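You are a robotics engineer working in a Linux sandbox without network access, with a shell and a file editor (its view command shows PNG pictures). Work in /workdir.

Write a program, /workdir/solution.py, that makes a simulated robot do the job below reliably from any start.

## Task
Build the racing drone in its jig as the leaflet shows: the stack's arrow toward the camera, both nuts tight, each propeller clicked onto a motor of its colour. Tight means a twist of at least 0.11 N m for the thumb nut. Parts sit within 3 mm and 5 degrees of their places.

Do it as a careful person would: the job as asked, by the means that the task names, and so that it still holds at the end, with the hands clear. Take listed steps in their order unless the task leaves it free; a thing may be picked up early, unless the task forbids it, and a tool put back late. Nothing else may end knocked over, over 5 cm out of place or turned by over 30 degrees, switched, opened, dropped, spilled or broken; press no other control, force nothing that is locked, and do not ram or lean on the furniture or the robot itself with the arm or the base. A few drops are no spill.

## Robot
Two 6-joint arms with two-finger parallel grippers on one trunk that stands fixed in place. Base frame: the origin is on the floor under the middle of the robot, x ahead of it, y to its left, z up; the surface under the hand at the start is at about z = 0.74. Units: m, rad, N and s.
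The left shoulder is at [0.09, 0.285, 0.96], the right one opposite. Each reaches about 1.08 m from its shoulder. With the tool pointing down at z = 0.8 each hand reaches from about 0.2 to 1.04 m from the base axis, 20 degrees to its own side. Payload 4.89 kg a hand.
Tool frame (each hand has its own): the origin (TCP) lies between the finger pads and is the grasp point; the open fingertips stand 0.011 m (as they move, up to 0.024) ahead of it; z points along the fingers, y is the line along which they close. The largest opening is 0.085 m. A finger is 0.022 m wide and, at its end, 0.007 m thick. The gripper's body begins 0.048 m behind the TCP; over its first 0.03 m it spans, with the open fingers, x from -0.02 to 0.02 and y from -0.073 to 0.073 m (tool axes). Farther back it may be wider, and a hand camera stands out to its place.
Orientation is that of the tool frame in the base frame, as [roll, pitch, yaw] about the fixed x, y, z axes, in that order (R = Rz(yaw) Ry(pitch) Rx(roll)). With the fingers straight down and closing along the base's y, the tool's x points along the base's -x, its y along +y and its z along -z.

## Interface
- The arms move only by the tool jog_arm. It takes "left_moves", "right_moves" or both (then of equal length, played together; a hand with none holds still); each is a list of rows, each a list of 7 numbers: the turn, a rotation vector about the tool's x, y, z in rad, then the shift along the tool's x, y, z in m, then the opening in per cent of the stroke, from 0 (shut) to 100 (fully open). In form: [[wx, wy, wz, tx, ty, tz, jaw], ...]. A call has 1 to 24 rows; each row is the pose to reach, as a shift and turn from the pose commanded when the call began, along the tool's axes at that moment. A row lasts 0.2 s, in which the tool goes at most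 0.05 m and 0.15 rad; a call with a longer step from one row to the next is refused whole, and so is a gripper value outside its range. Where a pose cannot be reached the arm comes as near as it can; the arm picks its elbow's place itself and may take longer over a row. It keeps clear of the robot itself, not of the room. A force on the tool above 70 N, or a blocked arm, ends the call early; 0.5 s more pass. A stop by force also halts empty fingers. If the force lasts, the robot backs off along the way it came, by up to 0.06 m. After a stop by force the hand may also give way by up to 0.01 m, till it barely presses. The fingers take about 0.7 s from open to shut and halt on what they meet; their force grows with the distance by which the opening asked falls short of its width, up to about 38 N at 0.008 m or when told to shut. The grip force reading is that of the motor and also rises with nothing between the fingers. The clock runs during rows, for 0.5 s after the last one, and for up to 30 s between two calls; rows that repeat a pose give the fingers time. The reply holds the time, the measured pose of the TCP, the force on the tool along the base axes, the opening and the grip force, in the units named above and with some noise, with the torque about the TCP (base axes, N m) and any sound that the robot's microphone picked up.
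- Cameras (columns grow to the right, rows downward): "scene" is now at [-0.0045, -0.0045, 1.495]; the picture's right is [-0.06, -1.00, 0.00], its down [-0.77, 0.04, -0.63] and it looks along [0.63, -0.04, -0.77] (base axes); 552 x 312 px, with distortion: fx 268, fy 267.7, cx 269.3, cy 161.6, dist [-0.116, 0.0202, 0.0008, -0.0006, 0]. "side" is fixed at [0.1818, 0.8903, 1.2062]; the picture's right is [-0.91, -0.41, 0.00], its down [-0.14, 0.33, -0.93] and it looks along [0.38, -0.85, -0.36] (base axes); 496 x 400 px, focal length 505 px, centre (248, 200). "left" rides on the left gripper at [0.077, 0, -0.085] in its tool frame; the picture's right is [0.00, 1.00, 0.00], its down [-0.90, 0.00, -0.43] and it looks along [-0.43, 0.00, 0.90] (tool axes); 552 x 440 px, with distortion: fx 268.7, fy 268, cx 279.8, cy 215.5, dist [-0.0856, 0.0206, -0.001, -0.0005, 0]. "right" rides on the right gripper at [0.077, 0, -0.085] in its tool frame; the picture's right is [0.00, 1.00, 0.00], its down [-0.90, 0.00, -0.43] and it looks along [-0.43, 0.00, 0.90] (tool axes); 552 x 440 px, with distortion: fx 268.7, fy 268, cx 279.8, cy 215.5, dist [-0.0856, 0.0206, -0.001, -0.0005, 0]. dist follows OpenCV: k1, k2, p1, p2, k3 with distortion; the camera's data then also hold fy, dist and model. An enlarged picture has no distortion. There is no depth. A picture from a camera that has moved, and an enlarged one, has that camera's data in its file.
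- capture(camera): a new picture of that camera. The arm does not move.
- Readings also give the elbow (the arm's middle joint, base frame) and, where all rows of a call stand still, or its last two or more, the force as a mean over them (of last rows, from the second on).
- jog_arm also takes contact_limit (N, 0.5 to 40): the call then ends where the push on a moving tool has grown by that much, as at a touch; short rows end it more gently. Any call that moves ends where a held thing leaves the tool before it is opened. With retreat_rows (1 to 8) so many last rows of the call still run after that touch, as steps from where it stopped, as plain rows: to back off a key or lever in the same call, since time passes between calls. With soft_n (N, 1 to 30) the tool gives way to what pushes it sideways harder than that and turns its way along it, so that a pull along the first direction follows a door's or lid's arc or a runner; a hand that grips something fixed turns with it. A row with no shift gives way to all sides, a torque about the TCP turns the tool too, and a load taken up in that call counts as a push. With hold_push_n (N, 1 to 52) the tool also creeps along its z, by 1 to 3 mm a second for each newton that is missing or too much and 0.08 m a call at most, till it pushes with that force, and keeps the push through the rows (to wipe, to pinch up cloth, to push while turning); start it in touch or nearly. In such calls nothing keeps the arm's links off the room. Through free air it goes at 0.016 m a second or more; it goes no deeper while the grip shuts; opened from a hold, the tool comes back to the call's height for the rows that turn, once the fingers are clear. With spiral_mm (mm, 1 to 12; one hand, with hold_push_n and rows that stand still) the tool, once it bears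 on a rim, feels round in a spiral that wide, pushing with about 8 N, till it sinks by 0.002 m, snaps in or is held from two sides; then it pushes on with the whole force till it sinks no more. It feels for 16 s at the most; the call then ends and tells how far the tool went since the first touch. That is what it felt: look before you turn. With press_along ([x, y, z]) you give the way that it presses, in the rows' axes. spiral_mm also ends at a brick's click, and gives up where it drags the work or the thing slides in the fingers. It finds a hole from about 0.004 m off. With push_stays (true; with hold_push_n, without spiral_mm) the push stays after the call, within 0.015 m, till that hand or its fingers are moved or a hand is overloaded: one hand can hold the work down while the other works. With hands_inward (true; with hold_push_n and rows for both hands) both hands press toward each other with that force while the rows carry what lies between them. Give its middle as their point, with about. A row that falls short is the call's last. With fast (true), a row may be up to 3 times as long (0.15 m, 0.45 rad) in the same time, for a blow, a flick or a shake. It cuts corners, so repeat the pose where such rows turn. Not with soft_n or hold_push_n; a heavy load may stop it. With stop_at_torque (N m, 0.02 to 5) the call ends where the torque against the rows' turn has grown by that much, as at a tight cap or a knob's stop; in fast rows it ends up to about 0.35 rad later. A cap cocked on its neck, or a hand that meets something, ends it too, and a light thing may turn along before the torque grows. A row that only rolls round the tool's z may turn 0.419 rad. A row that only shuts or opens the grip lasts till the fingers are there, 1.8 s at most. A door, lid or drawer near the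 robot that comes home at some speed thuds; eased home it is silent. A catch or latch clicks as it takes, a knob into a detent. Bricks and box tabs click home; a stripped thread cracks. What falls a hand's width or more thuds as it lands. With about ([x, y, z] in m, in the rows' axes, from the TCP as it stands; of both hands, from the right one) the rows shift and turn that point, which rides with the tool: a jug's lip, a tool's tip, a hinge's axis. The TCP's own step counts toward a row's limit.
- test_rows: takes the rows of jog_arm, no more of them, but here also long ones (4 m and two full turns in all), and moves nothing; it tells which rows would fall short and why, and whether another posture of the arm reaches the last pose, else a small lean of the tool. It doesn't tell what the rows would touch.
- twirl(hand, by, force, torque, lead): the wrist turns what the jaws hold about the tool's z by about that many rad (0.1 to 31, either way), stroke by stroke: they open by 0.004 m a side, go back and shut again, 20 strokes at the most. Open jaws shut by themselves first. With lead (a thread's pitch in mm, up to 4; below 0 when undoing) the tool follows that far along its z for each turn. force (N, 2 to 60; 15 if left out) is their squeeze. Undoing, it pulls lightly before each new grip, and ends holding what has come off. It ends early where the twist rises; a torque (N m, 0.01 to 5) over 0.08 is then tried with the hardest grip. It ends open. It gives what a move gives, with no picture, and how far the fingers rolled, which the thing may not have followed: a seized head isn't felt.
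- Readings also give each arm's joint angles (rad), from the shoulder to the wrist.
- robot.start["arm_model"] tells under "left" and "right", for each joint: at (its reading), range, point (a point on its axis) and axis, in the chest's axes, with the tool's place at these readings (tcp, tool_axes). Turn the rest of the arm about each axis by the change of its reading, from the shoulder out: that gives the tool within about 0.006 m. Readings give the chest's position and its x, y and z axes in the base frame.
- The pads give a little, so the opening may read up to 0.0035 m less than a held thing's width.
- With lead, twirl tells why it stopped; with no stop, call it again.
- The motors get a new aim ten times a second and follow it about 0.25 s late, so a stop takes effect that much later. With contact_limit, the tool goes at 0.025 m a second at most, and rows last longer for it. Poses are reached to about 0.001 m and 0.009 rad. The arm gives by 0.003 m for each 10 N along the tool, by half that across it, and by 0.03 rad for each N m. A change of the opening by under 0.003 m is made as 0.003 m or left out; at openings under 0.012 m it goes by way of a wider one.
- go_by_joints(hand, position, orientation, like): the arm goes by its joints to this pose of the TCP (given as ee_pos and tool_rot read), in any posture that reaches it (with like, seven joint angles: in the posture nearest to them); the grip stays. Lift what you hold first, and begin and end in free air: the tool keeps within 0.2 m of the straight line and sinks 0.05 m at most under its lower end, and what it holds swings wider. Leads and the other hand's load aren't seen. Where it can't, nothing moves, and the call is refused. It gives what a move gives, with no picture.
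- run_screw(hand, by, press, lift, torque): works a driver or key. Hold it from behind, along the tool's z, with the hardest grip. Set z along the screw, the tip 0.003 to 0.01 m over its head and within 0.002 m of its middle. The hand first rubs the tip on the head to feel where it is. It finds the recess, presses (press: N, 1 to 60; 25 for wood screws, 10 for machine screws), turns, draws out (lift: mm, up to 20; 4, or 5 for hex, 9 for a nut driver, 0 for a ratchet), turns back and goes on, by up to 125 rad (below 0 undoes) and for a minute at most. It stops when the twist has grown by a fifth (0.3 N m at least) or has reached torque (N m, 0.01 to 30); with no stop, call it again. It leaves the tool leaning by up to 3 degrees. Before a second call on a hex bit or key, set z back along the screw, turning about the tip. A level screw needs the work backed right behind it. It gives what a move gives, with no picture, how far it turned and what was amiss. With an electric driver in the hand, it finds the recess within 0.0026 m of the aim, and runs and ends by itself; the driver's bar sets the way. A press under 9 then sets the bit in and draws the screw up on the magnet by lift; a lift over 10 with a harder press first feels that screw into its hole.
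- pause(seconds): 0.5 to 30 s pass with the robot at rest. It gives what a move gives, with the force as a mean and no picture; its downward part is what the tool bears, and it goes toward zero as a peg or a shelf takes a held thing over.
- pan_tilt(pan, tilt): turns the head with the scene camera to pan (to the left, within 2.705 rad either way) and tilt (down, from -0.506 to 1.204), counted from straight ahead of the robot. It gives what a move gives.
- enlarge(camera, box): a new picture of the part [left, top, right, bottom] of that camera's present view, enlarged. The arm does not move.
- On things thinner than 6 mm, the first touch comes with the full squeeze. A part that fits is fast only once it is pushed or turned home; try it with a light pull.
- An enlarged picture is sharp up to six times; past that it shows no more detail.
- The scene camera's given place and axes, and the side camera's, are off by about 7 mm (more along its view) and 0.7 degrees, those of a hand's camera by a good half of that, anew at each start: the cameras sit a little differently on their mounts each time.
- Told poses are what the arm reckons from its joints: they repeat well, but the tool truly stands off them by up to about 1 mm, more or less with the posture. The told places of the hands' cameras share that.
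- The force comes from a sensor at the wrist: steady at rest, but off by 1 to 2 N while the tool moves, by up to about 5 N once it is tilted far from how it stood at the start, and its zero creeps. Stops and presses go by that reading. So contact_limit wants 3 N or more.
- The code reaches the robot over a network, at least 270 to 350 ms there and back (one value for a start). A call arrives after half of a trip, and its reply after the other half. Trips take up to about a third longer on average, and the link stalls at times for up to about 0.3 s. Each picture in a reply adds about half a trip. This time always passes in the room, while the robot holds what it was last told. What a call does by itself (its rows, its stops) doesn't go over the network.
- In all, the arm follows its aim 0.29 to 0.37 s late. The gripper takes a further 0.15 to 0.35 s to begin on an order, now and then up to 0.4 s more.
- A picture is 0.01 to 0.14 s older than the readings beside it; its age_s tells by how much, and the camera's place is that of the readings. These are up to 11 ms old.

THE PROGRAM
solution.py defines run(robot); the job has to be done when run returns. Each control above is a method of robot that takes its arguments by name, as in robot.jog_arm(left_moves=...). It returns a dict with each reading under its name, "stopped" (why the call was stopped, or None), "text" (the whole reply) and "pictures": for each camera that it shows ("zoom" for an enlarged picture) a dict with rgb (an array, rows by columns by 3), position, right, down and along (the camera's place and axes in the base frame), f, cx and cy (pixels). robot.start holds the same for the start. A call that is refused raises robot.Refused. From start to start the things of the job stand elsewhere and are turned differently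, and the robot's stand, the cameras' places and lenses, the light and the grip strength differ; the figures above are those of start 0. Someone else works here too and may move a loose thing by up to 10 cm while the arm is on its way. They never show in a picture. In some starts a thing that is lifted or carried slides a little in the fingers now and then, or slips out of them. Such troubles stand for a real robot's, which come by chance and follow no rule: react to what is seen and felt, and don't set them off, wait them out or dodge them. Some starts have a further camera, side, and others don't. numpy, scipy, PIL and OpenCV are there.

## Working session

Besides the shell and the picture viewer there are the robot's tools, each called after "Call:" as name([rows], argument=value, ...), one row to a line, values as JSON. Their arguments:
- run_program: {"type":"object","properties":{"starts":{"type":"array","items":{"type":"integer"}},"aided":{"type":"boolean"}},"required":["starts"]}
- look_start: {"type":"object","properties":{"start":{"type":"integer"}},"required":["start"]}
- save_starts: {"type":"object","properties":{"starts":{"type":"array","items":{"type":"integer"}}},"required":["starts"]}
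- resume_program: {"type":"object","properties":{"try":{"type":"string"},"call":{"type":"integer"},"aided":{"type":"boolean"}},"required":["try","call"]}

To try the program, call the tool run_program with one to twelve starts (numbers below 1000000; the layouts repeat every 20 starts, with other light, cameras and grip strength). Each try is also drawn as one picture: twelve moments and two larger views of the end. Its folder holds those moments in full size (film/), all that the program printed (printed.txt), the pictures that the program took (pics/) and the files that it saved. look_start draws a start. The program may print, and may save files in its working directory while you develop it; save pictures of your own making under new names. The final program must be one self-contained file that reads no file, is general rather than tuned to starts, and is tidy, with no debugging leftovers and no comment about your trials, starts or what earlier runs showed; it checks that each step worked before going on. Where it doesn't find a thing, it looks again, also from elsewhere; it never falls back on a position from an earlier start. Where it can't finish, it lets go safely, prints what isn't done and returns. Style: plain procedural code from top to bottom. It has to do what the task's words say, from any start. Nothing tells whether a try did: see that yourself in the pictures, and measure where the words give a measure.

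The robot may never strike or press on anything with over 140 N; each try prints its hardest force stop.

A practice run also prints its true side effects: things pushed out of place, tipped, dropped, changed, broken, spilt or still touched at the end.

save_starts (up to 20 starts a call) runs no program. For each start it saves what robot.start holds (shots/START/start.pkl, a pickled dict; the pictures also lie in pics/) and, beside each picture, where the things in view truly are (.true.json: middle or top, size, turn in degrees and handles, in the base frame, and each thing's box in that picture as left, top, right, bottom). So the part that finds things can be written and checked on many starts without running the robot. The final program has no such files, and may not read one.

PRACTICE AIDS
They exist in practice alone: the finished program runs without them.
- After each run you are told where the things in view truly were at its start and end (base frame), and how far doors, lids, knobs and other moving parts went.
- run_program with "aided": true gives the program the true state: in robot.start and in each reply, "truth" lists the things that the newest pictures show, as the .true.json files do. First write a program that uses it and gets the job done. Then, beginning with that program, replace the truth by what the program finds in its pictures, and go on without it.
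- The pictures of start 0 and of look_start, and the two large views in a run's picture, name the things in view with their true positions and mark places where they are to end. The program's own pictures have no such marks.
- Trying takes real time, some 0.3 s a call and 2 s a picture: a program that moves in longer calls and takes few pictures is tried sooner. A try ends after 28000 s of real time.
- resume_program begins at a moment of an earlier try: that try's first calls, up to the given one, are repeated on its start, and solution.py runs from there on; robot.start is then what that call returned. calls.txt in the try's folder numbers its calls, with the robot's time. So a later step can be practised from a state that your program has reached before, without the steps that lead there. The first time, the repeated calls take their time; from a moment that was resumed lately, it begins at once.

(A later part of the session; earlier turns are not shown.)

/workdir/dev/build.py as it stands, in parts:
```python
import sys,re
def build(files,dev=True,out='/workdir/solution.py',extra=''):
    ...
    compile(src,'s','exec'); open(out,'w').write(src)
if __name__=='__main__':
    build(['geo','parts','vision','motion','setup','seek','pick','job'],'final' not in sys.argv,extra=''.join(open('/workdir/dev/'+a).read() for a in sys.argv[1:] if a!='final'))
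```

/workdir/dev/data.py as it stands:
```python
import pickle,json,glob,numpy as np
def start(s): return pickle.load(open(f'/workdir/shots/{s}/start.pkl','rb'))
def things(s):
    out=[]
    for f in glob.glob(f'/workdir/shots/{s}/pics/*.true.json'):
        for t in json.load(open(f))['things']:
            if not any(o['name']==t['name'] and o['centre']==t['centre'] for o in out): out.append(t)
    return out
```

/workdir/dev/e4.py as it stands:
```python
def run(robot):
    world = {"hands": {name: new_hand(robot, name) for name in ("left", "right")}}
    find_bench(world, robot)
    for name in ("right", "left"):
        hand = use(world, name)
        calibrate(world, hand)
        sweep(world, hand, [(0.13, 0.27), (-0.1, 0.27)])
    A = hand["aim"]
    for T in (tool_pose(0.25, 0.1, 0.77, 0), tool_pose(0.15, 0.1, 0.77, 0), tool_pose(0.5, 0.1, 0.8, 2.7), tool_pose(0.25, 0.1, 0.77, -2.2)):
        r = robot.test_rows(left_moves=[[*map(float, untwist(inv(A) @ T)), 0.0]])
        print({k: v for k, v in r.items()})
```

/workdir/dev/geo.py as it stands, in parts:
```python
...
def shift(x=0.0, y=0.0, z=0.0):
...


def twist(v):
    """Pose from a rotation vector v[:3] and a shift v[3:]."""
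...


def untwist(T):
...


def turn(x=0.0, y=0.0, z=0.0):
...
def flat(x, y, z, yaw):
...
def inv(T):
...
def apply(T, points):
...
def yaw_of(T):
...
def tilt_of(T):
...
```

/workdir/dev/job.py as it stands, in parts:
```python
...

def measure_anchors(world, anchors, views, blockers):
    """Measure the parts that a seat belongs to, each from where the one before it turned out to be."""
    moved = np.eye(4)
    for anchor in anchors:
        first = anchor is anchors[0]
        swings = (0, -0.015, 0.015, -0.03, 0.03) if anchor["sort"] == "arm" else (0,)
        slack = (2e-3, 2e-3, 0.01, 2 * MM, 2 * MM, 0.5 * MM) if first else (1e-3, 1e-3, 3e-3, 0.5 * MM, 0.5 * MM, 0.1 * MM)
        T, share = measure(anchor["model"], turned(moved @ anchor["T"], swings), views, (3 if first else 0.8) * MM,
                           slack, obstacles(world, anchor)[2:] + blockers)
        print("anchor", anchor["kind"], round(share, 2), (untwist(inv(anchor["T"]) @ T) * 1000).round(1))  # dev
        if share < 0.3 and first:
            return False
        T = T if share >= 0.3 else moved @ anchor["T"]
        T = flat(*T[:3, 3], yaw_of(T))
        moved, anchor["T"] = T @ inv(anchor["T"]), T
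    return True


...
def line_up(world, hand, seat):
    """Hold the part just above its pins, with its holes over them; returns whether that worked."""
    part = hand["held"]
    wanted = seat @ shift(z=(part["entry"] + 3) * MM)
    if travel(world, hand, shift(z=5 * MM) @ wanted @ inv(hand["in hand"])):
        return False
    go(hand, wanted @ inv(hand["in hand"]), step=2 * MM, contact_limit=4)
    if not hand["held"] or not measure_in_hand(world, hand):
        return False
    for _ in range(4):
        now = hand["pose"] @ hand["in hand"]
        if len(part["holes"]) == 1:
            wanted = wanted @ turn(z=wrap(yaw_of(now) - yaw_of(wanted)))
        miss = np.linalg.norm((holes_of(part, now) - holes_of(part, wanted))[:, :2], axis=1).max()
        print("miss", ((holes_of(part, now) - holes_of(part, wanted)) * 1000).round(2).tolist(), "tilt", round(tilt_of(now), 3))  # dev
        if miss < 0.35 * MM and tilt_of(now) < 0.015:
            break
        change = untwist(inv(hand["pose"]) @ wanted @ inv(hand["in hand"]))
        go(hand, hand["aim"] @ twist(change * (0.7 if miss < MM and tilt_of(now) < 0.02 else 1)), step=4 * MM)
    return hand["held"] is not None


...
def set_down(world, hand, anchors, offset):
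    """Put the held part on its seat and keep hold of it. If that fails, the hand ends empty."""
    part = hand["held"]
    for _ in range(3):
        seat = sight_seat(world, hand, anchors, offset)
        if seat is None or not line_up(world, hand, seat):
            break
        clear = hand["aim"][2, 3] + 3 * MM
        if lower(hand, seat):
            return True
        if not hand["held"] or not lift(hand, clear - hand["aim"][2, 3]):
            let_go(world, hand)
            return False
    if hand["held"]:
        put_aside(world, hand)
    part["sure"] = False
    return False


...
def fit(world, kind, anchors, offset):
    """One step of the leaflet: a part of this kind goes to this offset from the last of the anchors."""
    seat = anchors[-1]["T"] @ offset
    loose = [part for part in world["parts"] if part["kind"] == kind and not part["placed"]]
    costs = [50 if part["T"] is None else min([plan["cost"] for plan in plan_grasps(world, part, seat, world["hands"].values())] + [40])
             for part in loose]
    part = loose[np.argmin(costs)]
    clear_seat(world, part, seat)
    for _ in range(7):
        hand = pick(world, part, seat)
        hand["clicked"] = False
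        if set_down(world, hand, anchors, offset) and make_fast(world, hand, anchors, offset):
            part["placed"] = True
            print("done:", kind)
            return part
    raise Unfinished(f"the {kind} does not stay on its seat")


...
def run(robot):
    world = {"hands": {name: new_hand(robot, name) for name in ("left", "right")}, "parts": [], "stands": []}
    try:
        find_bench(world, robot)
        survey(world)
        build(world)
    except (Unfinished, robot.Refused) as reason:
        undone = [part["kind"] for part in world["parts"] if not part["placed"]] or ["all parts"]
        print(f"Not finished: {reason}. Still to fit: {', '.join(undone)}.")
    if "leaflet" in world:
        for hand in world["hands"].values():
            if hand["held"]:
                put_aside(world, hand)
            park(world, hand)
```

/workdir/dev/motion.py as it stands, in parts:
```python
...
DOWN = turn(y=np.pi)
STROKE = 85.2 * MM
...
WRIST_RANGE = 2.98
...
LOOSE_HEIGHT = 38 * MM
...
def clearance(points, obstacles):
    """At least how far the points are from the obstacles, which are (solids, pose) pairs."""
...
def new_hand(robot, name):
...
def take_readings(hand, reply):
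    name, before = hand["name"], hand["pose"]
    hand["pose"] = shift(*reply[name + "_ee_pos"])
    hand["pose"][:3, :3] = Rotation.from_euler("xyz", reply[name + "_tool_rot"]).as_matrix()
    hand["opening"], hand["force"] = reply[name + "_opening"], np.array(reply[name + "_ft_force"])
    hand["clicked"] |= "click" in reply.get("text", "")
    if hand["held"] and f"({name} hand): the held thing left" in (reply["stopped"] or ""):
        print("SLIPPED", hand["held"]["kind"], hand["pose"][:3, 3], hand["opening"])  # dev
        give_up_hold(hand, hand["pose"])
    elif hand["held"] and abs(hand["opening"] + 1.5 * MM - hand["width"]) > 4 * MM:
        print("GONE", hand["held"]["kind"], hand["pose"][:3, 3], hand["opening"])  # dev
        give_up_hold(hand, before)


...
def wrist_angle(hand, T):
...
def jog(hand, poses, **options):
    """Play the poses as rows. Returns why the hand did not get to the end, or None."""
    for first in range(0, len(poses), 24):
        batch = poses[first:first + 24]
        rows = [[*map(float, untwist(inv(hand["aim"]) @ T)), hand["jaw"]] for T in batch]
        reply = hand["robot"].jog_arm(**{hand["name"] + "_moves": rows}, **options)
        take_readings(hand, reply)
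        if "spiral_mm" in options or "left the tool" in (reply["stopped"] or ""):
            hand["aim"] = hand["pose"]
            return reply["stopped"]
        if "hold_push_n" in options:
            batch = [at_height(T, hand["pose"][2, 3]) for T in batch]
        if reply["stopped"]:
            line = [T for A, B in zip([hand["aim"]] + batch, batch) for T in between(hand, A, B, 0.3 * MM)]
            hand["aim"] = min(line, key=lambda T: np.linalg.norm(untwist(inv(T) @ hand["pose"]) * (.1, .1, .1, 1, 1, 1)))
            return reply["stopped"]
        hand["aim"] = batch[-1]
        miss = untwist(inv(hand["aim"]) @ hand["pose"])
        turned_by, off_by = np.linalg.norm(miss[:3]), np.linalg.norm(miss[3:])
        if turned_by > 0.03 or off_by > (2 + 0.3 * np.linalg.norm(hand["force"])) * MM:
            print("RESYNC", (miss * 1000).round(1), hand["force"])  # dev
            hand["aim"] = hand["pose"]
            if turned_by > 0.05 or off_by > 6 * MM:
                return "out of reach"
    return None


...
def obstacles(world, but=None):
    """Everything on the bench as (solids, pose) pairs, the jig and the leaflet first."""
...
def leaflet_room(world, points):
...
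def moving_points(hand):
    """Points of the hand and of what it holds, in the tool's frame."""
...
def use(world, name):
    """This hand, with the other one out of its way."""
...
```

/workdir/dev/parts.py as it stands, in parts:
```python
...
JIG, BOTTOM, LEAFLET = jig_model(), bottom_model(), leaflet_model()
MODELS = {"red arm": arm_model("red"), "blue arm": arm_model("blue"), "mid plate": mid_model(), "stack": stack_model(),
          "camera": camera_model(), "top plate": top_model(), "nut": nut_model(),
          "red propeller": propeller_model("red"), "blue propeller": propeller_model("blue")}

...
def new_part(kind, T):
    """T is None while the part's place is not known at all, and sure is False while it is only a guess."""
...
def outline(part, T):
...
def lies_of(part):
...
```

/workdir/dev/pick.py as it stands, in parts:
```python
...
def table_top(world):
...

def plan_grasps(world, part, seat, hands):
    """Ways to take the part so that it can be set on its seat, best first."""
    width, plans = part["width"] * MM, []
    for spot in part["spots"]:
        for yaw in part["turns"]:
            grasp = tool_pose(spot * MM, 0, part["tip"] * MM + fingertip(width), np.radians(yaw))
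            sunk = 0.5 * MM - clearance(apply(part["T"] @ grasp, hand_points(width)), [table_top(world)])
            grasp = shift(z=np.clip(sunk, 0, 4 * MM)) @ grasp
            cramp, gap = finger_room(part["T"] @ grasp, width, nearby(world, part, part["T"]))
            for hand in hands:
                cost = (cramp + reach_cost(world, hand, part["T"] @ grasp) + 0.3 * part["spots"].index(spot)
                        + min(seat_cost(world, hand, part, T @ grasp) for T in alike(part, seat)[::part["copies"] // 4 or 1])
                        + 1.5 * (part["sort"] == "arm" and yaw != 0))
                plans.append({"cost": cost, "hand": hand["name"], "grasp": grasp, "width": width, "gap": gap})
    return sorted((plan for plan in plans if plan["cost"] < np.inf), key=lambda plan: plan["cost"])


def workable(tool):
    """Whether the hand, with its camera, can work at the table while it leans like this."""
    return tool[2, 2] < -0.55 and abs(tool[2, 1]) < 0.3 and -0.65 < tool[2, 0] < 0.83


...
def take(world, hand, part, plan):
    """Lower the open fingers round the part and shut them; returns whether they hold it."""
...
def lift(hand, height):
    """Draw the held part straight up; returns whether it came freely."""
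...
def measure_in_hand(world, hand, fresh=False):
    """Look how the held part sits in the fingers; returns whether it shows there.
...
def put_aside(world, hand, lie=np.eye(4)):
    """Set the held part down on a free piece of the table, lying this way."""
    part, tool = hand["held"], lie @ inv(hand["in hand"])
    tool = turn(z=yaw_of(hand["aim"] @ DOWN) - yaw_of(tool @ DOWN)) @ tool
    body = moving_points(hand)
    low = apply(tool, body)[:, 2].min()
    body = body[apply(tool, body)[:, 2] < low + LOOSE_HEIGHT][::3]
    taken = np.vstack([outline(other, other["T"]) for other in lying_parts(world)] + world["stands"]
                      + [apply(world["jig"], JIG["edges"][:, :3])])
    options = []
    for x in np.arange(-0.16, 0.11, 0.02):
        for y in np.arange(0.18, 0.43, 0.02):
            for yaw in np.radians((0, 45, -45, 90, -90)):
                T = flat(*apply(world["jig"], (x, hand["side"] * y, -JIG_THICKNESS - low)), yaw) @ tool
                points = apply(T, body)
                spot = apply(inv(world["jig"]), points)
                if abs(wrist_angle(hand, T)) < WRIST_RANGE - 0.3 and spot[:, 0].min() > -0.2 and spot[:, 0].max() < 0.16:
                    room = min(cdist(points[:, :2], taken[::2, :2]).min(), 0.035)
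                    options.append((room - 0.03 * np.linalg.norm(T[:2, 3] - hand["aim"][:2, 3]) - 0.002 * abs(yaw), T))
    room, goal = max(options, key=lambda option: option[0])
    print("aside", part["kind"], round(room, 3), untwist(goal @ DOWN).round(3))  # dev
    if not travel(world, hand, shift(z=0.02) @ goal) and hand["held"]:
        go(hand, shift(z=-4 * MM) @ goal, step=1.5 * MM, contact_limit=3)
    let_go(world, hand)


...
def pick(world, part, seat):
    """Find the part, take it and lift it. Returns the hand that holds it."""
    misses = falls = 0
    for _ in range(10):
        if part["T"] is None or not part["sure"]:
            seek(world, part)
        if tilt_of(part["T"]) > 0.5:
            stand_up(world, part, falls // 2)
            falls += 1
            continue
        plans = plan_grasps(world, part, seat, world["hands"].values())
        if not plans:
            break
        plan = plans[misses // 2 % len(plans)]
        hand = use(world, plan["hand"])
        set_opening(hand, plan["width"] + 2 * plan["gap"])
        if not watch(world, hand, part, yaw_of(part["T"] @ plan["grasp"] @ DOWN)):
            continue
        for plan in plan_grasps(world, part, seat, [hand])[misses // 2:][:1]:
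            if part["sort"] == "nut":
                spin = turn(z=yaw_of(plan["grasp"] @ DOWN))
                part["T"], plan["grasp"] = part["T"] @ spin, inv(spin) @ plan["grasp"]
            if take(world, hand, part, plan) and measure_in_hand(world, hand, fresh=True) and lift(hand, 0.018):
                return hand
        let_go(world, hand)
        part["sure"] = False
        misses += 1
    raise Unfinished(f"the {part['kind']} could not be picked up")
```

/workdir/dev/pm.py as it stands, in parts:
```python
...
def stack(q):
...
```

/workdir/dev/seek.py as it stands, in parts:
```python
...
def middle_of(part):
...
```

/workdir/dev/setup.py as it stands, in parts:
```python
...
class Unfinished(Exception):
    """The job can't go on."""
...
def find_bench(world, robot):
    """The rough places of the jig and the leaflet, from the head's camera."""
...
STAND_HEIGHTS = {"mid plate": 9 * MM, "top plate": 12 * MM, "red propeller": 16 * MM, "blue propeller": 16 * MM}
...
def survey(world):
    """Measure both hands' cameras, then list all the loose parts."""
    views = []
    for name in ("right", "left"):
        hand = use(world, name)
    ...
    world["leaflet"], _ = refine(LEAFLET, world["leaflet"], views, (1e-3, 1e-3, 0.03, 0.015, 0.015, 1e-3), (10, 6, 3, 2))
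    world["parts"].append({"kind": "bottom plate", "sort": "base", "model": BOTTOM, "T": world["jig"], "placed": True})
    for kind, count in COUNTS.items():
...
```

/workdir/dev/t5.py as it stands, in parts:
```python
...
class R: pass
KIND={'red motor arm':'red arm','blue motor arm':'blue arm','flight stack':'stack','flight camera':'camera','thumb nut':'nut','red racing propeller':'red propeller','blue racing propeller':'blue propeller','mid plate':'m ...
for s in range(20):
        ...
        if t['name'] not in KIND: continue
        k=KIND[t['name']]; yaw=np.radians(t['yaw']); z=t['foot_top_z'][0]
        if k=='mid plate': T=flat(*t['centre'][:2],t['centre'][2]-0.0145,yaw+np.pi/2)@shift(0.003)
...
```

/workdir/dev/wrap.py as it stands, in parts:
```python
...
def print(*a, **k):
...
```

```bash
cd /workdir/dev; cat > t9.py <<'E'
# kinematic smoke test of the whole job with perfect vision
from data import *
import numpy as np, sys, time, inspect, subprocess
import build as B
B.build(['geo','parts','vision','motion','setup','seek','pick','job'],False,'/tmp/sol_final.py')
G={}; exec(open('/tmp/sol_final.py').read(),G); globals().update({k:v for k,v in G.items() if not k.startswith('__')})
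np.set_printoptions(precision=3,suppress=True,linewidth=170)
KIND={'red motor arm':'red arm','blue motor arm':'blue arm','flight stack':'stack','flight camera':'camera','thumb nut':'nut','red racing propeller':'red propeller','blue racing propeller':'blue propeller','mid plate':'mid plate','top plate':'top plate'}
class R:
    class Refused(Exception): pass
    def reply(s,text='',stopped=None):
        d={'stopped':stopped,'text':text}
        for n in ('left','right'):
            d[n+'_ee_pos']=s.P[n][:3,3]; d[n+'_tool_rot']=Rotation.from_matrix(s.P[n][:3,:3]).as_euler('xyz'); d[n+'_opening']=s.O[n]; d[n+'_ft_force']=[0,0,0]
        return d
    def twirl(s,hand,**k): return s.reply('','rose to the torque asked for')
    def jog_arm(s,**k):
        n='left' if 'left_moves' in k else 'right'; rows=k[n+'_moves']; P0=s.P[n]; last=P0; h=s.w['hands'][n]
        st=[f.function for f in inspect.stack()[1:7]]
        s.t+=0.2*len(rows)+0.9; s.calls+=1
        for r in rows:
            T=P0@twist(r[:6]); d=untwist(inv(last)@T); assert np.linalg.norm(d[:3])<=0.15 and np.linalg.norm(d[3:])<=0.05,(st,d); last=T
            if 'travel' in st:
                c=clearance(apply(T,moving_points(h)),obstacles(s.w)+[table_top(s.w)])
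                if c<s.worst[0]: s.worst=(c,st[st.index('travel')+1],h['held'] and h['held']['kind'])
            assert abs(wrist_angle(h,T))<3.1,st
        s.P[n]=last
        if not h['held']: s.O[n]=rows[-1][6]/100*STROKE
        if 'take' in st and rows[-1][6]==0: s.O[n]=[f for f in inspect.stack() if f.function=='take'][0].frame.f_locals['plan']['width']-0.001
        if 'press' in st and 'contact_limit' in k: return s.reply('','touch')
        return s.reply('click' if 'hold_push_n' in k else '')
def mk(s):
    r=R(); r.start=start(s); r.t=0; r.calls=0; r.worst=(1,)
    world = {"hands": {name: new_hand(r, name) for name in ("left", "right")},'parts':[],'stands':[]}
    r.w=world; r.P={n:h['pose'] for n,h in world['hands'].items()}; r.O={n:0.085 for n in r.P}
    find_bench(world,r)
    J=world['jig']; x=round((J[0,3]+0.005-0.027)/0.05)*0.05+0.027; y=round((J[1,3]-0.015)/0.05)*0.05+0.015
    if s==4: x=0.527
    world['leaflet']=shift(x-J[0,3],y-J[1,3])@world['leaflet']; world['jig']=shift(x,y,0.752)
    world['parts']=[{"kind": "bottom plate", 'sort':'base',"model": BOTTOM, "T": world["jig"], "placed": True}]
    for t in things(s):
        if t['name'] not in KIND: continue
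        k=KIND[t['name']]; yaw=np.radians(t['yaw']); z=t['foot_top_z'][0]
        if k=='mid plate': T=flat(*t['centre'][:2],t['centre'][2]-0.0145,yaw+np.pi/2)@shift(0.003)
        elif k=='top plate': T=flat(*t['centre'][:2],z,yaw+np.pi/2)
        elif k=='stack': T=flat(*t['centre'][:2],z,yaw+np.pi/2)
        elif k=='camera': T=flat(*t['centre'][:2],z,yaw+np.pi/2)@shift(0.0047)
        elif 'arm' in k: T=flat(*t['centre'][:2],z,yaw)@shift(-0.0765)
        else: T=flat(*t['centre'][:2],z,yaw)
        world['parts'].append(new_part(k,T))
        if k in STAND_HEIGHTS: world['stands'].append(outline(world['parts'][-1],T))
    return r,world
G['look']=lambda world,hand,*a,**k:{'tool':hand['pose']}
G['track']=G['locate']=G['measure_anchors']=lambda *a,**k:True
G['measure']=lambda m,starts,*a,**k:(starts[0],1.0)
def _seek(w,p): p['sure']=True
G['seek']=_seek
G['print']=lambda *a:None
out=[]
_take=G['take']
def take2(w,h,p,plan):
    out.append(f"{p['kind'][:3]}:{h['name'][0]}{plan['cost']:.0f}"+(f"g{plan['gap']*1e3:.0f}" if plan['gap']<0.004 else '')+(f"L{np.degrees(tilt_of(plan['lie'])):.0f}" if 'lie' in plan else '')); return _take(w,h,p,plan)
G['take']=take2
_pa=G['put_aside']
def pa(w,h,*a):
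    p=h['held']; _pa(w,h,*a); p['T']=shift(z=0.74-outline(p,p['T'])[:,2].min())@p['T']
    out.append(f"aside{apply(inv(w['jig']),middle_of(p))[:2]}c{1e3*clearance(outline(p,p['T']),obstacles(w,p)):.0f}")
G['put_aside']=pa
if __name__=='__main__':
  fall=sys.argv[1]=='f'
  for s in map(int,sys.argv[2:]):
    r,world=mk(s); out.clear(); t0=time.time()
    if fall:
        rng=np.random.default_rng(s)
        for p in world['parts'][1:]:
            if p['lies'] and rng.random()<0.6:
                p['T']=p['T']@lies_of(p)[1+rng.integers(len(p['lies']))]; p['T']=shift(z=0.74-outline(p,p['T'])[:,2].min())@p['T']
    try: G['build'](world)
    except Unfinished as e: out.append(str(e))
    print(s,' '.join(out),'cpu',round(time.time()-t0),'sim',round(r.t),r.calls,'worst',round(r.worst[0]*1e3),r.worst[1:])
E
(python3 t9.py n 0 2 7 8 10 12 > /tmp/a.txt 2>&1 &) ; python3 t9.py n 13 14 15 1 5 6; sleep 5; cat /tmp/a.txt
```

```text
13 mid:r1g4 aside[ 0.078 -0.397]c40 blu:l0 red:l0 blu:l1 red:l2 mid:r0 sta:l0 cam:l0 top:r0 nut:r0 nut:r0 blu:r0 red:r0 blu:r0 red:r1 cpu 17 sim 448 219 worst 8 ('press', None)
14 blu:l1 red:l0 blu:l1 red:l2 mid:r0 sta:l0 cam:l0 top:r0 nut:l0 nut:r0 blu:r0 red:r0 blu:r0 red:r1 cpu 15 sim 427 210 worst 8 ('press', None)
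15 red:r0 aside[-0.14  -0.321]c19 blu:l1 red:l0 blu:l1 red:l2 mid:r0 sta:l0 cam:l0 top:r0 nut:l0 nut:l0 blu:r0 red:r0 blu:r0 red:r5g2 cpu 17 sim 444 220 worst 3 ('take', None)
1 blu:l1 mid:r1 aside[ 0.02  -0.363]c19 red:l0 blu:l1 red:l2 mid:r0 sta:l0 cam:l0 top:r0 nut:l0 nut:r0 blu:r0 red:r0 blu:r0 red:r1 cpu 17 sim 468 223 worst 8 ('press', None)
5 blu:l1 red:l0 blu:l1 red:l2 mid:r0 sta:l0 cam:l0 top:r0 nut:r0 nut:l0g4 blu:r0 red:r0 blu:r0 red:r1 cpu 16 sim 440 213 worst 8 ('press', None)
6 blu:l1 red:l0 blu:l1 red:l1 mid:r0 sta:l0 cam:l0 top:r0 nut:r0 nut:l0 blu:r0 red:r0 blu:r0 red:r1 cpu 17 sim 440 213 worst 8 ('press', None)
0 blu:l1 red:l0 blu:l1 red:l1 mid:r0g4 sta:l0 cam:l0 top:r0 nut:r0 nut:l0 blu:r0 red:r0 blu:r0 red:r1 cpu 17 sim 440 213 worst 8 ('press', None)
2 blu:l1 mid:r16 aside[ 0.037 -0.399]c49 red:l0 blu:l1 red:l1 mid:r0 sta:l0 cam:l0 top:r0 nut:r0 nut:l0 blu:r0 red:r0 blu:r0 red:r1 cpu 17 sim 484 226 worst 8 ('press', None)
7 blu:l1 red:l0 blu:l1 red:l1 mid:r0 sta:l0 cam:l1 top:r0 nut:r0 nut:r0 blu:r0 red:r0 blu:r0 red:r1 cpu 16 sim 440 212 worst 8 ('press', None)
8 blu:l1 mid:l21 aside[-0.12   0.337]c52 red:l0 blu:l1 red:l1 mid:l0 sta:l0 cam:l0 top:r0 nut:r0 nut:r0 blu:r0 red:r0 blu:r0 red:r1 cpu 17 sim 451 218 worst 8 ('press', None)
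10 blu:l1 mid:r18 aside[-0.003 -0.401]c17 red:l0 blu:l0 red:l1 mid:r0 sta:l0 cam:l0 top:r0 nut:r0 nut:r0 blu:r0 red:r0 blu:r0 red:r1 cpu 18 sim 477 224 worst 8 ('press', None)
12 blu:l1 red:l0 blu:l1 red:l2 mid:r0 sta:l0 cam:l0 top:r0 nut:l0 nut:l0 blu:r0 red:r0 blu:r0 red:r1 cpu 16 sim 429 212 worst 8 ('press', None)
```

```bash
cd /workdir/dev; python3 - <<'E'
s=open('pick.py').read()
s=s.replace('''        for plan in plan_grasps(world, part, seat, [hand])[misses // 2:][:1]:
            if part["sort"] == "nut":
                spin = turn(z=yaw_of(plan["grasp"] @ DOWN))
                part["T"], plan["grasp"] = part["T"] @ spin, inv(spin) @ plan["grasp"]
            if take(world, hand, part, plan) and measure_in_hand(world, hand, fresh=True) and lift(hand, 0.018):
                return hand
''','''        plan = choose_grasp(world, part, seat, misses)
        hand = use(world, plan["hand"])
        if part["sort"] == "nut":
            spin = turn(z=yaw_of(plan["grasp"] @ DOWN))
            part["T"], plan["grasp"] = part["T"] @ spin, inv(spin) @ plan["grasp"]
        if take(world, hand, part, plan) and measure_in_hand(world, hand, fresh=True) and lift(hand, 0.018):
            return hand
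''')
s=s.replace('''        plans = plan_grasps(world, part, seat, world["hands"].values())
        if not plans:
            break
        plan = plans[misses // 2 % len(plans)]
        hand = use''','''        plan = choose_grasp(world, part, seat, misses)
        hand = use''')
s=s.replace('''def plan_grasps(world, part, seat, hands):''','def plan_grasps(world, part, seat):')
s=s.replace('''            for hand in hands:
''','''            for hand in world["hands"].values():
''')
s=s.replace('''def workable(tool):''','''def choose_grasp(world, part, seat, misses):
    """The best way to take the part, or after repeated misses the next one."""
    plans = plan_grasps(world, part, seat)
    if not plans:
        raise Unfinished(f"the {part['kind']} is out of reach")
    return plans[misses // 2 % len(plans)]


def workable(tool):''')
open('pick.py','w').write(s)
s=open('job.py').read()
s=s.replace('''    costs = [50 if part["T"] is None else min([plan["cost"] for plan in plan_grasps(world, part, seat, world["hands"].values())] + [40])
             for part in loose]
''','''    costs = [50 if part["T"] is None else min([plan["cost"] for plan in plan_grasps(world, part, seat)] + [40]) for part in loose]
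''')
open('job.py','w').write(s)
E
(python3 t9.py f 0 2 7 > /tmp/a.txt 2>&1 &) ; python3 t9.py f 13 14 15; sleep 8; cat /tmp/a.txt
```

```text
13 mid:r1g4 aside[ 0.078 -0.397]c40 blu:l0 red:l0 blu:l-1L0 aside[-0.024  0.254]c44 blu:l1 red:l2 mid:r0 sta:l0 cam:l0 top:r0 nut:r0 nut:r-1L0 aside[ 0.04 -0.18]c17 nut:r0 blu:r0 red:r0 blu:r0 red:r1 cpu 21 sim 492 235 worst 8 ('press', None)
14 blu:l1 red:l0 blu:l2L0 aside[-0.089  0.317]c34 blu:l1 red:l2 mid:r0 sta:l0 cam:l-1L0 aside[-0.04   0.337]c93 cam:l0 top:r0 nut:l0 nut:r0 blu:r0 red:r0 blu:r0 red:r1 cpu 20 sim 466 226 worst 8 ('press', None)
15 red:r0 aside[-0.14  -0.321]c19 blu:l1 red:l0 blu:l-1L0 aside[-0.09   0.214]c30 blu:l0 red:l-1L0 aside[0.024 0.407]c60 red:l2 mid:r0 sta:l0 cam:l6L90 aside[0.07  0.205]c34 cam:l0L0 aside[0.063 0.3  ]c47 cam:l0 top:r0 nut:l2L0 aside[-0.04  0.18]c52 nut:l0 nut:l-1L0 aside[0.04 0.22]c57 nut:l0 blu:r0 red:r0 blu:r0 red:r5g2 cpu 30 sim 584 270 worst -30 ('put_aside', 'camera')
0 blu:l1 red:l0 blu:l-1L0 aside[-0.103  0.276]c42 blu:l0 red:l-1L0 aside[0.023 0.334]c35 red:l1 mid:r0g4 sta:l0 cam:l0 top:r0 nut:r0 nut:l0 blu:r0 red:r0 blu:r0 red:r1 cpu 22 sim 477 227 worst 3 ('take', None)
2 blu:l1 mid:r16 aside[ 0.037 -0.399]c49 red:l-1L0 aside[-0.012  0.271]c49 red:l0 blu:l1 red:l6L90 aside[0.031 0.196]c36 red:l-1L0 aside[0.03  0.206]c52 red:l1 mid:r0 sta:l0 cam:l0 top:r0 nut:r-1L0 aside[-0.02 -0.42]c69 nut:r0 nut:l-1g4L0 aside[0.06 0.24]c106 nut:l0 blu:r0 red:r0 blu:r0 red:r1 cpu 28 sim 585 265 worst -36 ('put_aside', 'nut')
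7 blu:l-1L0 aside[-0.162  0.245]c49 blu:l1 red:l0 blu:l1 red:l1 mid:r0 sta:l0 cam:l1 top:r0 nut:r0 nut:r-1L0 aside[-0.12 -0.4 ]c12 nut:r0 blu:r0 red:r0 blu:r0 red:r1 cpu 20 sim 493 229 worst 8 ('press', None)
```

```bash
cd /workdir/dev; python3 - <<'E'
s=open('pick.py').read()
s=s.replace('''    body = moving_points(hand)
    low = apply(tool, body)[:, 2].min()
    body = body[apply(tool, body)[:, 2] < low + LOOSE_HEIGHT][::3]
''','''    body = moving_points(hand)
    low = apply(tool, body)[:, 2].min()
    foot = body[apply(tool, body)[:, 2] < low + LOOSE_HEIGHT][::3]
''')
s=s.replace('''                points = apply(T, body)
                spot = apply(inv(world["jig"]), points)
                if abs(wrist_angle(hand, T)) < WRIST_RANGE - 0.3 and spot[:, 0].min() > -0.2 and spot[:, 0].max() < 0.16:
                    room = min(cdist(points[:, :2], taken[::2, :2]).min(), 0.035)
''','''                spread = apply(inv(world["jig"]) @ T, foot)[:, 0]
                if abs(wrist_angle(hand, T)) < WRIST_RANGE - 0.3 and -0.2 < spread.min() and spread.max() < 0.16:
                    room = min(cdist(apply(T, foot)[:, :2], taken[::2, :2]).min(), leaflet_room(world, apply(T, body)), 0.035)
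''')
open('pick.py','w').write(s)
E
(python3 t9.py f 2 3 > /tmp/a.txt 2>&1 &) ; python3 t9.py f 15 9; sleep 5; cat /tmp/a.txt; python3 build.py
```

```text
15 red:r0 aside[-0.14  -0.321]c19 blu:l1 red:l0 blu:l-1L0 aside[-0.09   0.214]c30 blu:l0 red:l-1L0 aside[0.024 0.407]c60 red:l2 mid:r0 sta:l0 cam:l6L90 aside[0.03  0.345]c61 cam:l0L0 aside[0.003 0.36 ]c83 cam:l0 top:r0 nut:l2L0 aside[-0.04  0.18]c52 nut:l0 nut:l-1L0 aside[0.04 0.22]c57 nut:l0 blu:r0 red:r0 blu:r0 red:r5g2 cpu 28 sim 582 270 worst 3 ('take', None)
9 blu:l0 red:l0 blu:l-1L0 aside[0.024 0.295]c73 blu:l2 red:l2 mid:r0 sta:l0 cam:l0 top:r0 nut:l0 nut:l0 blu:r0 red:r0 blu:r0 red:r1 cpu 19 sim 449 218 worst 8 ('press', None)
2 blu:l1 mid:r16 aside[ 0.037 -0.399]c49 red:l-1L0 aside[-0.012  0.271]c49 red:l0 blu:l1 red:l6L90 aside[0.031 0.196]c36 red:l-1L0 aside[0.03  0.206]c52 red:l1 mid:r0 sta:l0 cam:l0 top:r0 nut:r-1L0 aside[-0.02 -0.42]c69 nut:r0 nut:l-1g4L0 aside[-0.04  0.24]c73 nut:l0 blu:r0 red:r0 blu:r0 red:r1 cpu 27 sim 584 265 worst 8 ('press', None)
3 blu:l1 red:l-1L0 aside[0.023 0.35 ]c29 red:l2 blu:l-1L0 aside[-0.084  0.244]c71 blu:l0 red:l6L90 aside[0.075 0.253]c55 red:l6L90 aside[0.075 0.253]c55 red:l6L90 aside[0.075 0.253]c55 red:l6L90 aside[0.075 0.253]c55 red:l6L90 aside[0.075 0.253]c55 red:l6L90 aside[0.075 0.253]c55 red:l6L90 aside[0.075 0.253]c55 red:l6L90 aside[0.075 0.253]c55 red:l6L90 aside[0.075 0.253]c55 red:l6L90 aside[0.075 0.253]c55 the red arm could not be picked up cpu 26 sim 310 140 worst 10 ('line_up', 'blue arm')
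```

```bash
cd /workdir/dev; python3 - <<'E'
s=open('pick.py').read()
s=s.replace('''    options = []
    for x in''','''    farthest, options = 0.16 if tilt_of(lie) < 0.5 else 0.02, []
    for x in''')
s=s.replace("spread.max() < 0.16:","spread.max() < farthest:")
open('pick.py','w').write(s)
E
(python3 t9.py f 4 11 16 > /tmp/a.txt 2>&1 &) ; python3 t9.py f 3 17 18; sleep 9; cat /tmp/a.txt; python3 build.py
```

```text
3 blu:l1 red:l-1L0 aside[0.023 0.35 ]c29 red:l2 blu:l-1L0 aside[-0.084  0.244]c71 blu:l0 red:l6L90 aside[-0.025  0.253]c64 red:l-1L0 aside[0.003 0.254]c67 red:l1 mid:r0 sta:l0 cam:l0L0 aside[-0.001  0.418]c107 cam:l0 top:r0 nut:r-1L0 aside[-0.16 -0.4 ]c36 nut:r0 nut:r0g4 blu:r0 red:r0 blu:r0 red:r1 cpu 24 sim 578 261 worst 8 ('press', None)
17 blu:l-1L0 aside[-0.149  0.272]c38 blu:l1 red:l6L90 aside[-0.056  0.339]c40 red:l-1L0 aside[-0.073  0.334]c38 red:l2 blu:l-1L0 aside[0.023 0.38 ]c114 blu:l1 red:l2 mid:r0 sta:l0 cam:l-1L0 aside[0.004 0.22 ]c89 cam:l0 top:r0 nut:l0 nut:r0 blu:r0 red:r0 blu:r0 red:r1 cpu 23 sim 538 253 worst 6 ('sight_seat', 'red propeller')
18 blu:l6L90 aside[-0.091  0.404]c38 blu:l-1L0 aside[-0.09   0.454]c57 blu:l1 red:l-1L0 aside[-0.086  0.403]c46 red:l0 blu:l6L90 aside[-0.068  0.277]c59 blu:l-1L0 aside[-0.044  0.277]c43 blu:l1 red:l6L90 aside[-0.017  0.303]c39 red:l-1L0 aside[-0.03   0.303]c37 red:l1 mid:r0 sta:l1 cam:l0 top:r0 nut:l4L0 aside[-0.1   0.18]c52 nut:l0 nut:l3L0 aside[0.06 0.18]c52 nut:l0 blu:r0 red:r0 blu:r0 red:r1 cpu 30 sim 629 285 worst 6 ('take', None)
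4 blu:l6L90 aside[-0.136  0.283]c38 blu:l-1L0 aside[-0.121  0.285]c39 blu:l1 red:l0 blu:l2 red:l6L90 aside[-0.053  0.275]c72 red:l-1L0 aside[-0.04   0.313]c37 red:l1 mid:r0 sta:l0 cam:l-1L0 aside[-0.14   0.244]c112 cam:l0 top:r0 nut:r0 nut:r-0L0 aside[-0.16 -0.42]c25 nut:r0 blu:r0 red:r0 blu:r0 red:r1 cpu 23 sim 546 257 worst 8 ('press', None)
11 blu:l1 red:l-1L0 aside[0.064 0.276]c30 red:l0 blu:l-1L0 aside[0.047 0.344]c60 blu:l1 red:l6L90 aside[-0.141  0.251]c42 red:l-1L0 aside[-0.15   0.251]c51 red:l1 mid:r0 sta:l1 cam:l7L90 aside[-0.042  0.291]c78 cam:l-1L0 aside[-0.04   0.324]c107 cam:l0 top:r0 nut:r0 nut:l-1L0 aside[-0.04  0.24]c112 nut:l0 blu:r0 red:r0 blu:r0 red:r1 cpu 27 sim 571 266 worst 8 ('press', None)
16 blu:l-1L0 aside[-0.097  0.408]c46 blu:l1 red:l6L90 aside[-0.098  0.413]c38 red:l-1L0 aside[-0.103  0.416]c40 red:l0 blu:l6L90 aside[-0.085  0.405]c37 blu:l-1L0 aside[-0.068  0.409]c43 blu:l0 red:l-1L0 aside[0.023 0.26 ]c43 red:l2 mid:r0 sta:l1 cam:l0 top:r0 nut:r0 nut:l-1L0 aside[-0.16  0.26]c119 nut:l0 blu:r0 red:r0 blu:r0 red:r1 cpu 26 sim 587 269 worst 8 ('press', None)
```

Call:
run_program(starts=[0,2,5,8,13,15])

```text
start 0: the program ran to its end; ended at 1235 s after 477 calls; force stops 0; side effects: none; picture: runs/009_start0/film.png
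truly, at the start (base frame, m): red motor arm middle [0.447, 0.276, 0.756], turned 100.0 degrees; blue motor arm middle [0.572, 0.277, 0.756], turned 79.0 degrees; red motor arm middle [0.647, 0.276, 0.756], turned 74.0 degrees; blue motor arm middle [0.612, 0.168, 0.756], turned 179.0 degrees; mid plate middle [0.748, -0.232, 0.766], turned 155.0 degrees; top plate middle [0.823, -0.233, 0.754], turned 152.0 degrees; flight stack middle [0.731, 0.32, 0.746], turned -130.0 degrees; flight camera middle [0.731, 0.41, 0.751], turned -21.0 degrees; red racing propeller middle [0.491, -0.209, 0.761], turned 84.0 degrees; blue racing propeller middle [0.578, -0.224, 0.761], turned 77.0 degrees; red racing propeller middle [0.535, -0.217, 0.761], turned 82.0 degrees; blue racing propeller middle [0.621, -0.232, 0.761], turned 80.0 degrees; thumb nut middle [0.499, 0.175, 0.746], turned -96.0 degrees; thumb nut middle [0.581, -0.322, 0.746], turned -139.0 degrees; bottom plate middle [0.621, 0.015, 0.776], turned -90.0 degrees; propeller stand middle [0.556, -0.221, 0.751], turned -100.0 degrees
truly, at the end (base frame, m): red motor arm middle [0.613, 0.099, 0.774], turned 129.0 degrees; blue motor arm middle [0.601, -0.009, 0.772], turned -141.0 degrees; red motor arm middle [0.707, -0.021, 0.779], turned -52.0 degrees; blue motor arm middle [0.721, 0.086, 0.781], turned 37.0 degrees; mid plate middle [0.657, 0.039, 0.78], turned -97.0 degrees; top plate middle [0.659, 0.038, 0.797], turned 83.0 degrees; flight stack middle [0.66, 0.039, 0.774], turned -97.0 degrees; flight camera middle [0.597, 0.046, 0.776], turned -97.0 degrees; red racing propeller middle [0.491, -0.209, 0.761], turned 84.0 degrees; blue racing propeller middle [0.528, -0.346, 0.745], turned 45.0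 degrees; red racing propeller middle [0.535, -0.217, 0.761], turned 82.0 degrees; blue racing propeller middle [0.621, -0.232, 0.761], turned 80.0 degrees; thumb nut middle [0.619, 0.044, 0.801], turned 154.0 degrees; thumb nut middle [0.698, 0.034, 0.806], turned -145.0 degrees; shirt tub middle [0.582, -0.765, 0.782], turned -180.0 degrees
Not finished: the blue propeller does not stay on its seat. Still to fit: red propeller, red propeller, blue propeller, blue propeller.
real 4308 cpu 119 sim 1235.1 calls 477

start 2: the program ran to its end; ended at 1077 s after 387 calls; force stops 0; side effects: none; picture: runs/009_start2/film.png
truly, at the start (base frame, m): red motor arm middle [0.651, 0.123, 0.756], turned -159.0 degrees; blue motor arm middle [0.449, 0.192, 0.756], turned -66.0 degrees; red motor arm middle [0.602, 0.026, 0.756], turned -155.0 degrees; blue motor arm middle [0.745, 0.252, 0.756], turned -90.0 degrees; mid plate middle [0.615, -0.248, 0.766], turned -119.0 degrees; top plate middle [0.713, -0.399, 0.754], turned 174.0 degrees; flight stack middle [0.644, 0.239, 0.746], turned -40.0 degrees; flight camera middle [0.57, 0.278, 0.751], turned -28.0 degrees; red racing propeller middle [0.408, -0.373, 0.761], turned 75.0 degrees; blue racing propeller middle [0.49, -0.403, 0.761], turned 68.0 degrees; red racing propeller middle [0.449, -0.388, 0.761], turned 73.0 degrees; blue racing propeller middle [0.532, -0.417, 0.761], turned 71.0 degrees; thumb nut middle [0.594, -0.302, 0.746], turned 13.0 degrees; thumb nut middle [0.728, -0.085, 0.746], turned -107.0 degrees; plate rest middle [0.667, -0.394, 0.746], turned -96.0 degrees; propeller stand middle [0.47, -0.395, 0.751], turned -109.0 degrees
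truly, at the end (base frame, m): red motor arm middle [0.533, -0.041, 0.772], turned 134.0 degrees; blue motor arm middle [0.529, -0.148, 0.782], turned -137.0 degrees; red motor arm middle [0.637, -0.152, 0.782], turned -47.0 degrees; blue motor arm middle [0.641, -0.045, 0.773], turned 42.0 degrees; mid plate middle [0.582, -0.095, 0.781], turned -93.0 degrees; top plate middle [0.585, -0.094, 0.798], turned -93.0 degrees; flight stack middle [0.585, -0.096, 0.775], turned -93.0 degrees; flight camera middle [0.521, -0.092, 0.78], turned -93.0 degrees; red racing propeller middle [0.408, -0.373, 0.761], turned 75.0 degrees; blue racing propeller middle [0.618, -0.444, 0.75], turned 38.0 degrees; red racing propeller middle [0.449, -0.388, 0.761], turned 73.0 degrees; blue racing propeller middle [0.532, -0.417, 0.761], turned 71.0 degrees; thumb nut middle [0.545, -0.092, 0.804], turned -21.0 degrees; thumb nut middle [0.625, -0.095, 0.804], turned -157.0 degrees; propeller stand middle [0.47, -0.395, 0.751], turned -109.0 degrees; plate rest middle [0.666, -0.394, 0.746], turned -96.0 degrees
Not finished: the blue propeller has fallen over and can't be stood up. Still to fit: red propeller, red propeller, blue propeller, blue propeller.
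real 3971 cpu 116 sim 1076.6 calls 387

start 5: the program ran to its end; ended at 1169 s after 470 calls; force stops 0; side effects: none; picture: runs/009_start5/film.png
truly, at the start (base frame, m): red motor arm middle [0.544, 0.3, 0.756], turned 162.0 degrees; blue motor arm middle [0.392, 0.153, 0.756], turned 90.0 degrees; red motor arm middle [0.351, 0.316, 0.756], turned -167.0 degrees; blue motor arm middle [0.447, 0.161, 0.756], turned 96.0 degrees; mid plate middle [0.579, -0.368, 0.766], turned -180.0 degrees; top plate middle [0.664, -0.371, 0.754], turned -180.0 degrees; flight stack middle [0.321, 0.164, 0.746], turned -90.0 degrees; flight camera middle [0.551, 0.15, 0.751], turned -93.0 degrees; red racing propeller middle [0.347, -0.412, 0.761], turned 109.0 degrees; blue racing propeller middle [0.432, -0.39, 0.761], turned 102.0 degrees; red racing propeller middle [0.39, -0.401, 0.761], turned 107.0 degrees; blue racing propeller middle [0.475, -0.379, 0.761], turned 105.0 degrees; thumb nut middle [0.471, 0.059, 0.746], turned -59.0 degrees; thumb nut middle [0.569, -0.263, 0.746], turned 85.0 degrees; racing drone leaflet middle [0.712, -0.04, 0.873], turned -91.0 degrees; bottom plate middle [0.472, -0.085, 0.776], turned -90.0 degrees
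truly, at the end (base frame, m): red motor arm middle [0.556, -0.1, 0.779], turned -42.0 degrees; blue motor arm middle [0.449, -0.105, 0.773], turned -132.0 degrees; red motor arm middle [0.443, 0.002, 0.773], turned 139.0 degrees; blue motor arm middle [0.551, 0.007, 0.779], turned 47.0 degrees; mid plate middle [0.496, -0.049, 0.78], turned -88.0 degrees; top plate middle [0.498, -0.049, 0.797], turned 92.0 degrees; flight stack middle [0.499, -0.05, 0.774], turned -88.0 degrees; flight camera middle [0.435, -0.052, 0.776], turned -88.0 degrees; red racing propeller middle [0.348, -0.412, 0.761], turned 109.0 degrees; blue racing propeller middle [0.317, -0.268, 0.745], turned -90.0 degrees; red racing propeller middle [0.39, -0.401, 0.761], turned 107.0 degrees; blue racing propeller middle [0.475, -0.379, 0.761], turned 105.0 degrees; thumb nut middle [0.538, -0.047, 0.805], turned -47.0 degrees; thumb nut middle [0.458, -0.05, 0.8], turned 4.0 degrees; propeller stand middle [0.412, -0.395, 0.751], turned -75.0 degrees; shirt tub middle [0.432, -0.865, 0.782], turned -180.0 degrees
Not finished: the blue propeller does not stay on its seat. Still to fit: red propeller, red propeller, blue propeller, blue propeller.
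real 4389 cpu 130 sim 1168.7 calls 470

start 8: the program ran to its end; ended at 516 s after 195 calls; force stops 1, the hardest at 70 N; side effects: none; picture: runs/009_start8/film.png
truly, at the start (base frame, m): red motor arm middle [0.391, 0.072, 0.756], turned 49.0 degrees; blue motor arm middle [0.49, 0.327, 0.756], turned -42.0 degrees; red motor arm middle [0.581, 0.136, 0.756], turned 83.0 degrees; blue motor arm middle [0.509, 0.148, 0.756], turned 94.0 degrees; mid plate middle [0.663, -0.087, 0.763], turned -8.0 degrees; top plate middle [0.675, -0.355, 0.754], turned 178.0 degrees; flight stack middle [0.661, 0.32, 0.746], turned 130.0 degrees; flight camera middle [0.673, 0.064, 0.751], turned 12.0 degrees; red racing propeller middle [0.362, -0.307, 0.761], turned 79.0 degrees; blue racing propeller middle [0.447, -0.329, 0.761], turned 72.0 degrees; red racing propeller middle [0.404, -0.318, 0.761], turned 77.0 degrees; blue racing propeller middle [0.489, -0.34, 0.761], turned 75.0 degrees; thumb nut middle [0.35, -0.192, 0.746], turned -38.0 degrees; thumb nut middle [0.437, -0.457, 0.746], turned -142.0 degrees; plate rest middle [0.628, -0.353, 0.746], turned -92.0 degrees; propeller stand middle [0.425, -0.323, 0.751], turned -105.0 degrees
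truly, at the end (base frame, m): red motor arm middle [0.391, 0.072, 0.756], turned 49.0 degrees; blue motor arm middle [0.474, -0.139, 0.772], turned -134.0 degrees; red motor arm middle [0.581, 0.136, 0.756], turned 83.0 degrees; blue motor arm middle [0.509, 0.148, 0.756], turned 94.0 degrees; mid plate middle [0.687, -0.127, 0.754], turned -2.0 degrees; top plate middle [0.675, -0.355, 0.754], turned 178.0 degrees; flight stack middle [0.661, 0.32, 0.746], turned 130.0 degrees; flight camera middle [0.673, 0.064, 0.751], turned 12.0 degrees; red racing propeller middle [0.362, -0.307, 0.761], turned 79.0 degrees; blue racing propeller middle [0.447, -0.329, 0.761], turned 72.0 degrees; red racing propeller middle [0.404, -0.318, 0.761], turned 77.0 degrees; blue racing propeller middle [0.489, -0.34, 0.761], turned 75.0 degrees; thumb nut middle [0.35, -0.192, 0.746], turned -38.0 degrees; thumb nut middle [0.437, -0.457, 0.746], turned -142.0 degrees; shirt tub middle [0.482, -0.865, 0.782], turned -180.0 degrees; propeller stand middle [0.425, -0.323, 0.751], turned -105.0 degrees
Not finished: the mid plate could not be picked up. Still to fit: red arm, red arm, blue arm, mid plate, stack, camera, top plate, nut, nut, red propeller, red propeller, blue propeller, blue propeller.
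real 1194 cpu 159 sim 516.1 calls 195

start 13: the program ran to its end; ended at 1297 s after 635 calls; force stops 0; side effects: none; picture: runs/009_start13/film.png
truly, at the start (base frame, m): red motor arm middle [0.268, 0.09, 0.756], turned 98.0 degrees; blue motor arm middle [0.334, 0.228, 0.756], turned 22.0 degrees; red motor arm middle [0.445, 0.081, 0.756], turned -92.0 degrees; blue motor arm middle [0.355, 0.093, 0.756], turned 107.0 degrees; mid plate middle [0.264, -0.16, 0.761], turned -150.0 degrees; top plate middle [0.594, -0.413, 0.754], turned -160.0 degrees; flight stack middle [0.505, 0.071, 0.746], turned -27.0 degrees; flight camera middle [0.585, 0.159, 0.751], turned -40.0 degrees; red racing propeller middle [0.282, -0.418, 0.761], turned 72.0 degrees; blue racing propeller middle [0.363, -0.451, 0.761], turned 65.0 degrees; red racing propeller middle [0.322, -0.434, 0.761], turned 70.0 degrees; blue racing propeller middle [0.404, -0.467, 0.761], turned 68.0 degrees; thumb nut middle [0.482, -0.296, 0.746], turned -48.0 degrees; thumb nut middle [0.236, -0.297, 0.746], turned 143.0 degrees; plate rest middle [0.55, -0.429, 0.746], turned -70.0 degrees; propeller stand middle [0.343, -0.442, 0.751], turned -112.0 degrees
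truly, at the end (base frame, m): red motor arm middle [0.372, -0.082, 0.771], turned 137.0 degrees; blue motor arm middle [0.372, -0.188, 0.771], turned -137.0 degrees; red motor arm middle [0.482, -0.188, 0.771], turned -44.0 degrees; blue motor arm middle [0.482, -0.082, 0.771], turned 44.0 degrees; mid plate middle [0.425, -0.135, 0.775], turned -90.0 degrees; top plate middle [0.427, -0.136, 0.79], turned -90.0 degrees; flight stack middle [0.427, -0.136, 0.77], turned -90.0 degrees; flight camera middle [0.364, -0.136, 0.775], turned -90.0 degrees; red racing propeller middle [0.282, -0.418, 0.761], turned 72.0 degrees; blue racing propeller middle [0.363, -0.451, 0.761], turned 65.0 degrees; red racing propeller middle [0.322, -0.434, 0.761], turned 70.0 degrees; blue racing propeller middle [0.404, -0.467, 0.761], turned 68.0 degrees; thumb nut middle [0.482, -0.296, 0.746], turned -48.0 degrees; thumb nut middle [0.236, -0.297, 0.746], turned 143.0 degrees; propeller stand middle [0.343, -0.442, 0.751], turned -112.0 degrees; plate rest middle [0.55, -0.43, 0.746], turned -70.0 degrees
Not finished: the nut could not be picked up. Still to fit: nut, nut, red propeller, red propeller, blue propeller, blue propeller.
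real 4787 cpu 254 sim 1296.4 calls 635

start 15: the program ran to its end; ended at 1333 s after 529 calls; force stops 0; side effects: none; picture: runs/009_start15/film.png
truly, at the start (base frame, m): red motor arm middle [0.385, 0.271, 0.756], turned 1.0 degrees; blue motor arm middle [0.649, 0.205, 0.756], turned 103.0 degrees; red motor arm middle [0.741, 0.375, 0.756], turned -172.0 degrees; blue motor arm middle [0.398, 0.195, 0.756], turned 25.0 degrees; mid plate middle [0.748, -0.278, 0.754], turned -171.0 degrees; top plate middle [0.664, -0.276, 0.754], turned -171.0 degrees; flight stack middle [0.616, 0.342, 0.746], turned -179.0 degrees; flight camera middle [0.577, 0.192, 0.751], turned -118.0 degrees; red racing propeller middle [0.372, -0.118, 0.761], turned 61.0 degrees; blue racing propeller middle [0.445, -0.166, 0.761], turned 54.0 degrees; red racing propeller middle [0.408, -0.142, 0.761], turned 59.0 degrees; blue racing propeller middle [0.482, -0.19, 0.761], turned 57.0 degrees; thumb nut middle [0.548, 0.256, 0.746], turned 42.0 degrees; thumb nut middle [0.526, 0.2, 0.746], turned 28.0 degrees; bottom plate middle [0.522, 0.015, 0.776], turned -90.0 degrees; racing drone leaflet middle [0.813, 0.049, 0.873], turned -91.0 degrees
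truly, at the end (base frame, m): red motor arm middle [0.608, -0.017, 0.778], turned -46.0 degrees; blue motor arm middle [0.61, 0.092, 0.78], turned 44.0 degrees; red motor arm middle [0.501, 0.093, 0.774], turned 135.0 degrees; blue motor arm middle [0.5, -0.014, 0.772], turned -136.0 degrees; mid plate middle [0.552, 0.039, 0.78], turned -91.0 degrees; top plate middle [0.553, 0.038, 0.797], turned -91.0 degrees; flight stack middle [0.555, 0.038, 0.774], turned -91.0 degrees; flight camera middle [0.491, 0.04, 0.776], turned -91.0 degrees; red racing propeller middle [0.372, -0.118, 0.761], turned 61.0 degrees; blue racing propeller middle [0.541, -0.236, 0.747], turned 42.0 degrees; red racing propeller middle [0.366, -0.285, 0.745], turned 59.0 degrees; blue racing propeller middle [0.482, -0.19, 0.761], turned 57.0 degrees; thumb nut middle [0.593, 0.037, 0.805], turned 52.0 degrees; thumb nut middle [0.513, 0.039, 0.8], turned -54.0 degrees; shirt tub middle [0.482, -0.765, 0.782], turned -180.0 degrees; plate rest middle [0.617, -0.283, 0.746], turned -81.0 degrees
Not finished: the blue propeller was not found. Still to fit: red propeller, red propeller, blue propeller, blue propeller.
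real 4472 cpu 202 sim 1332.8 calls 529
```

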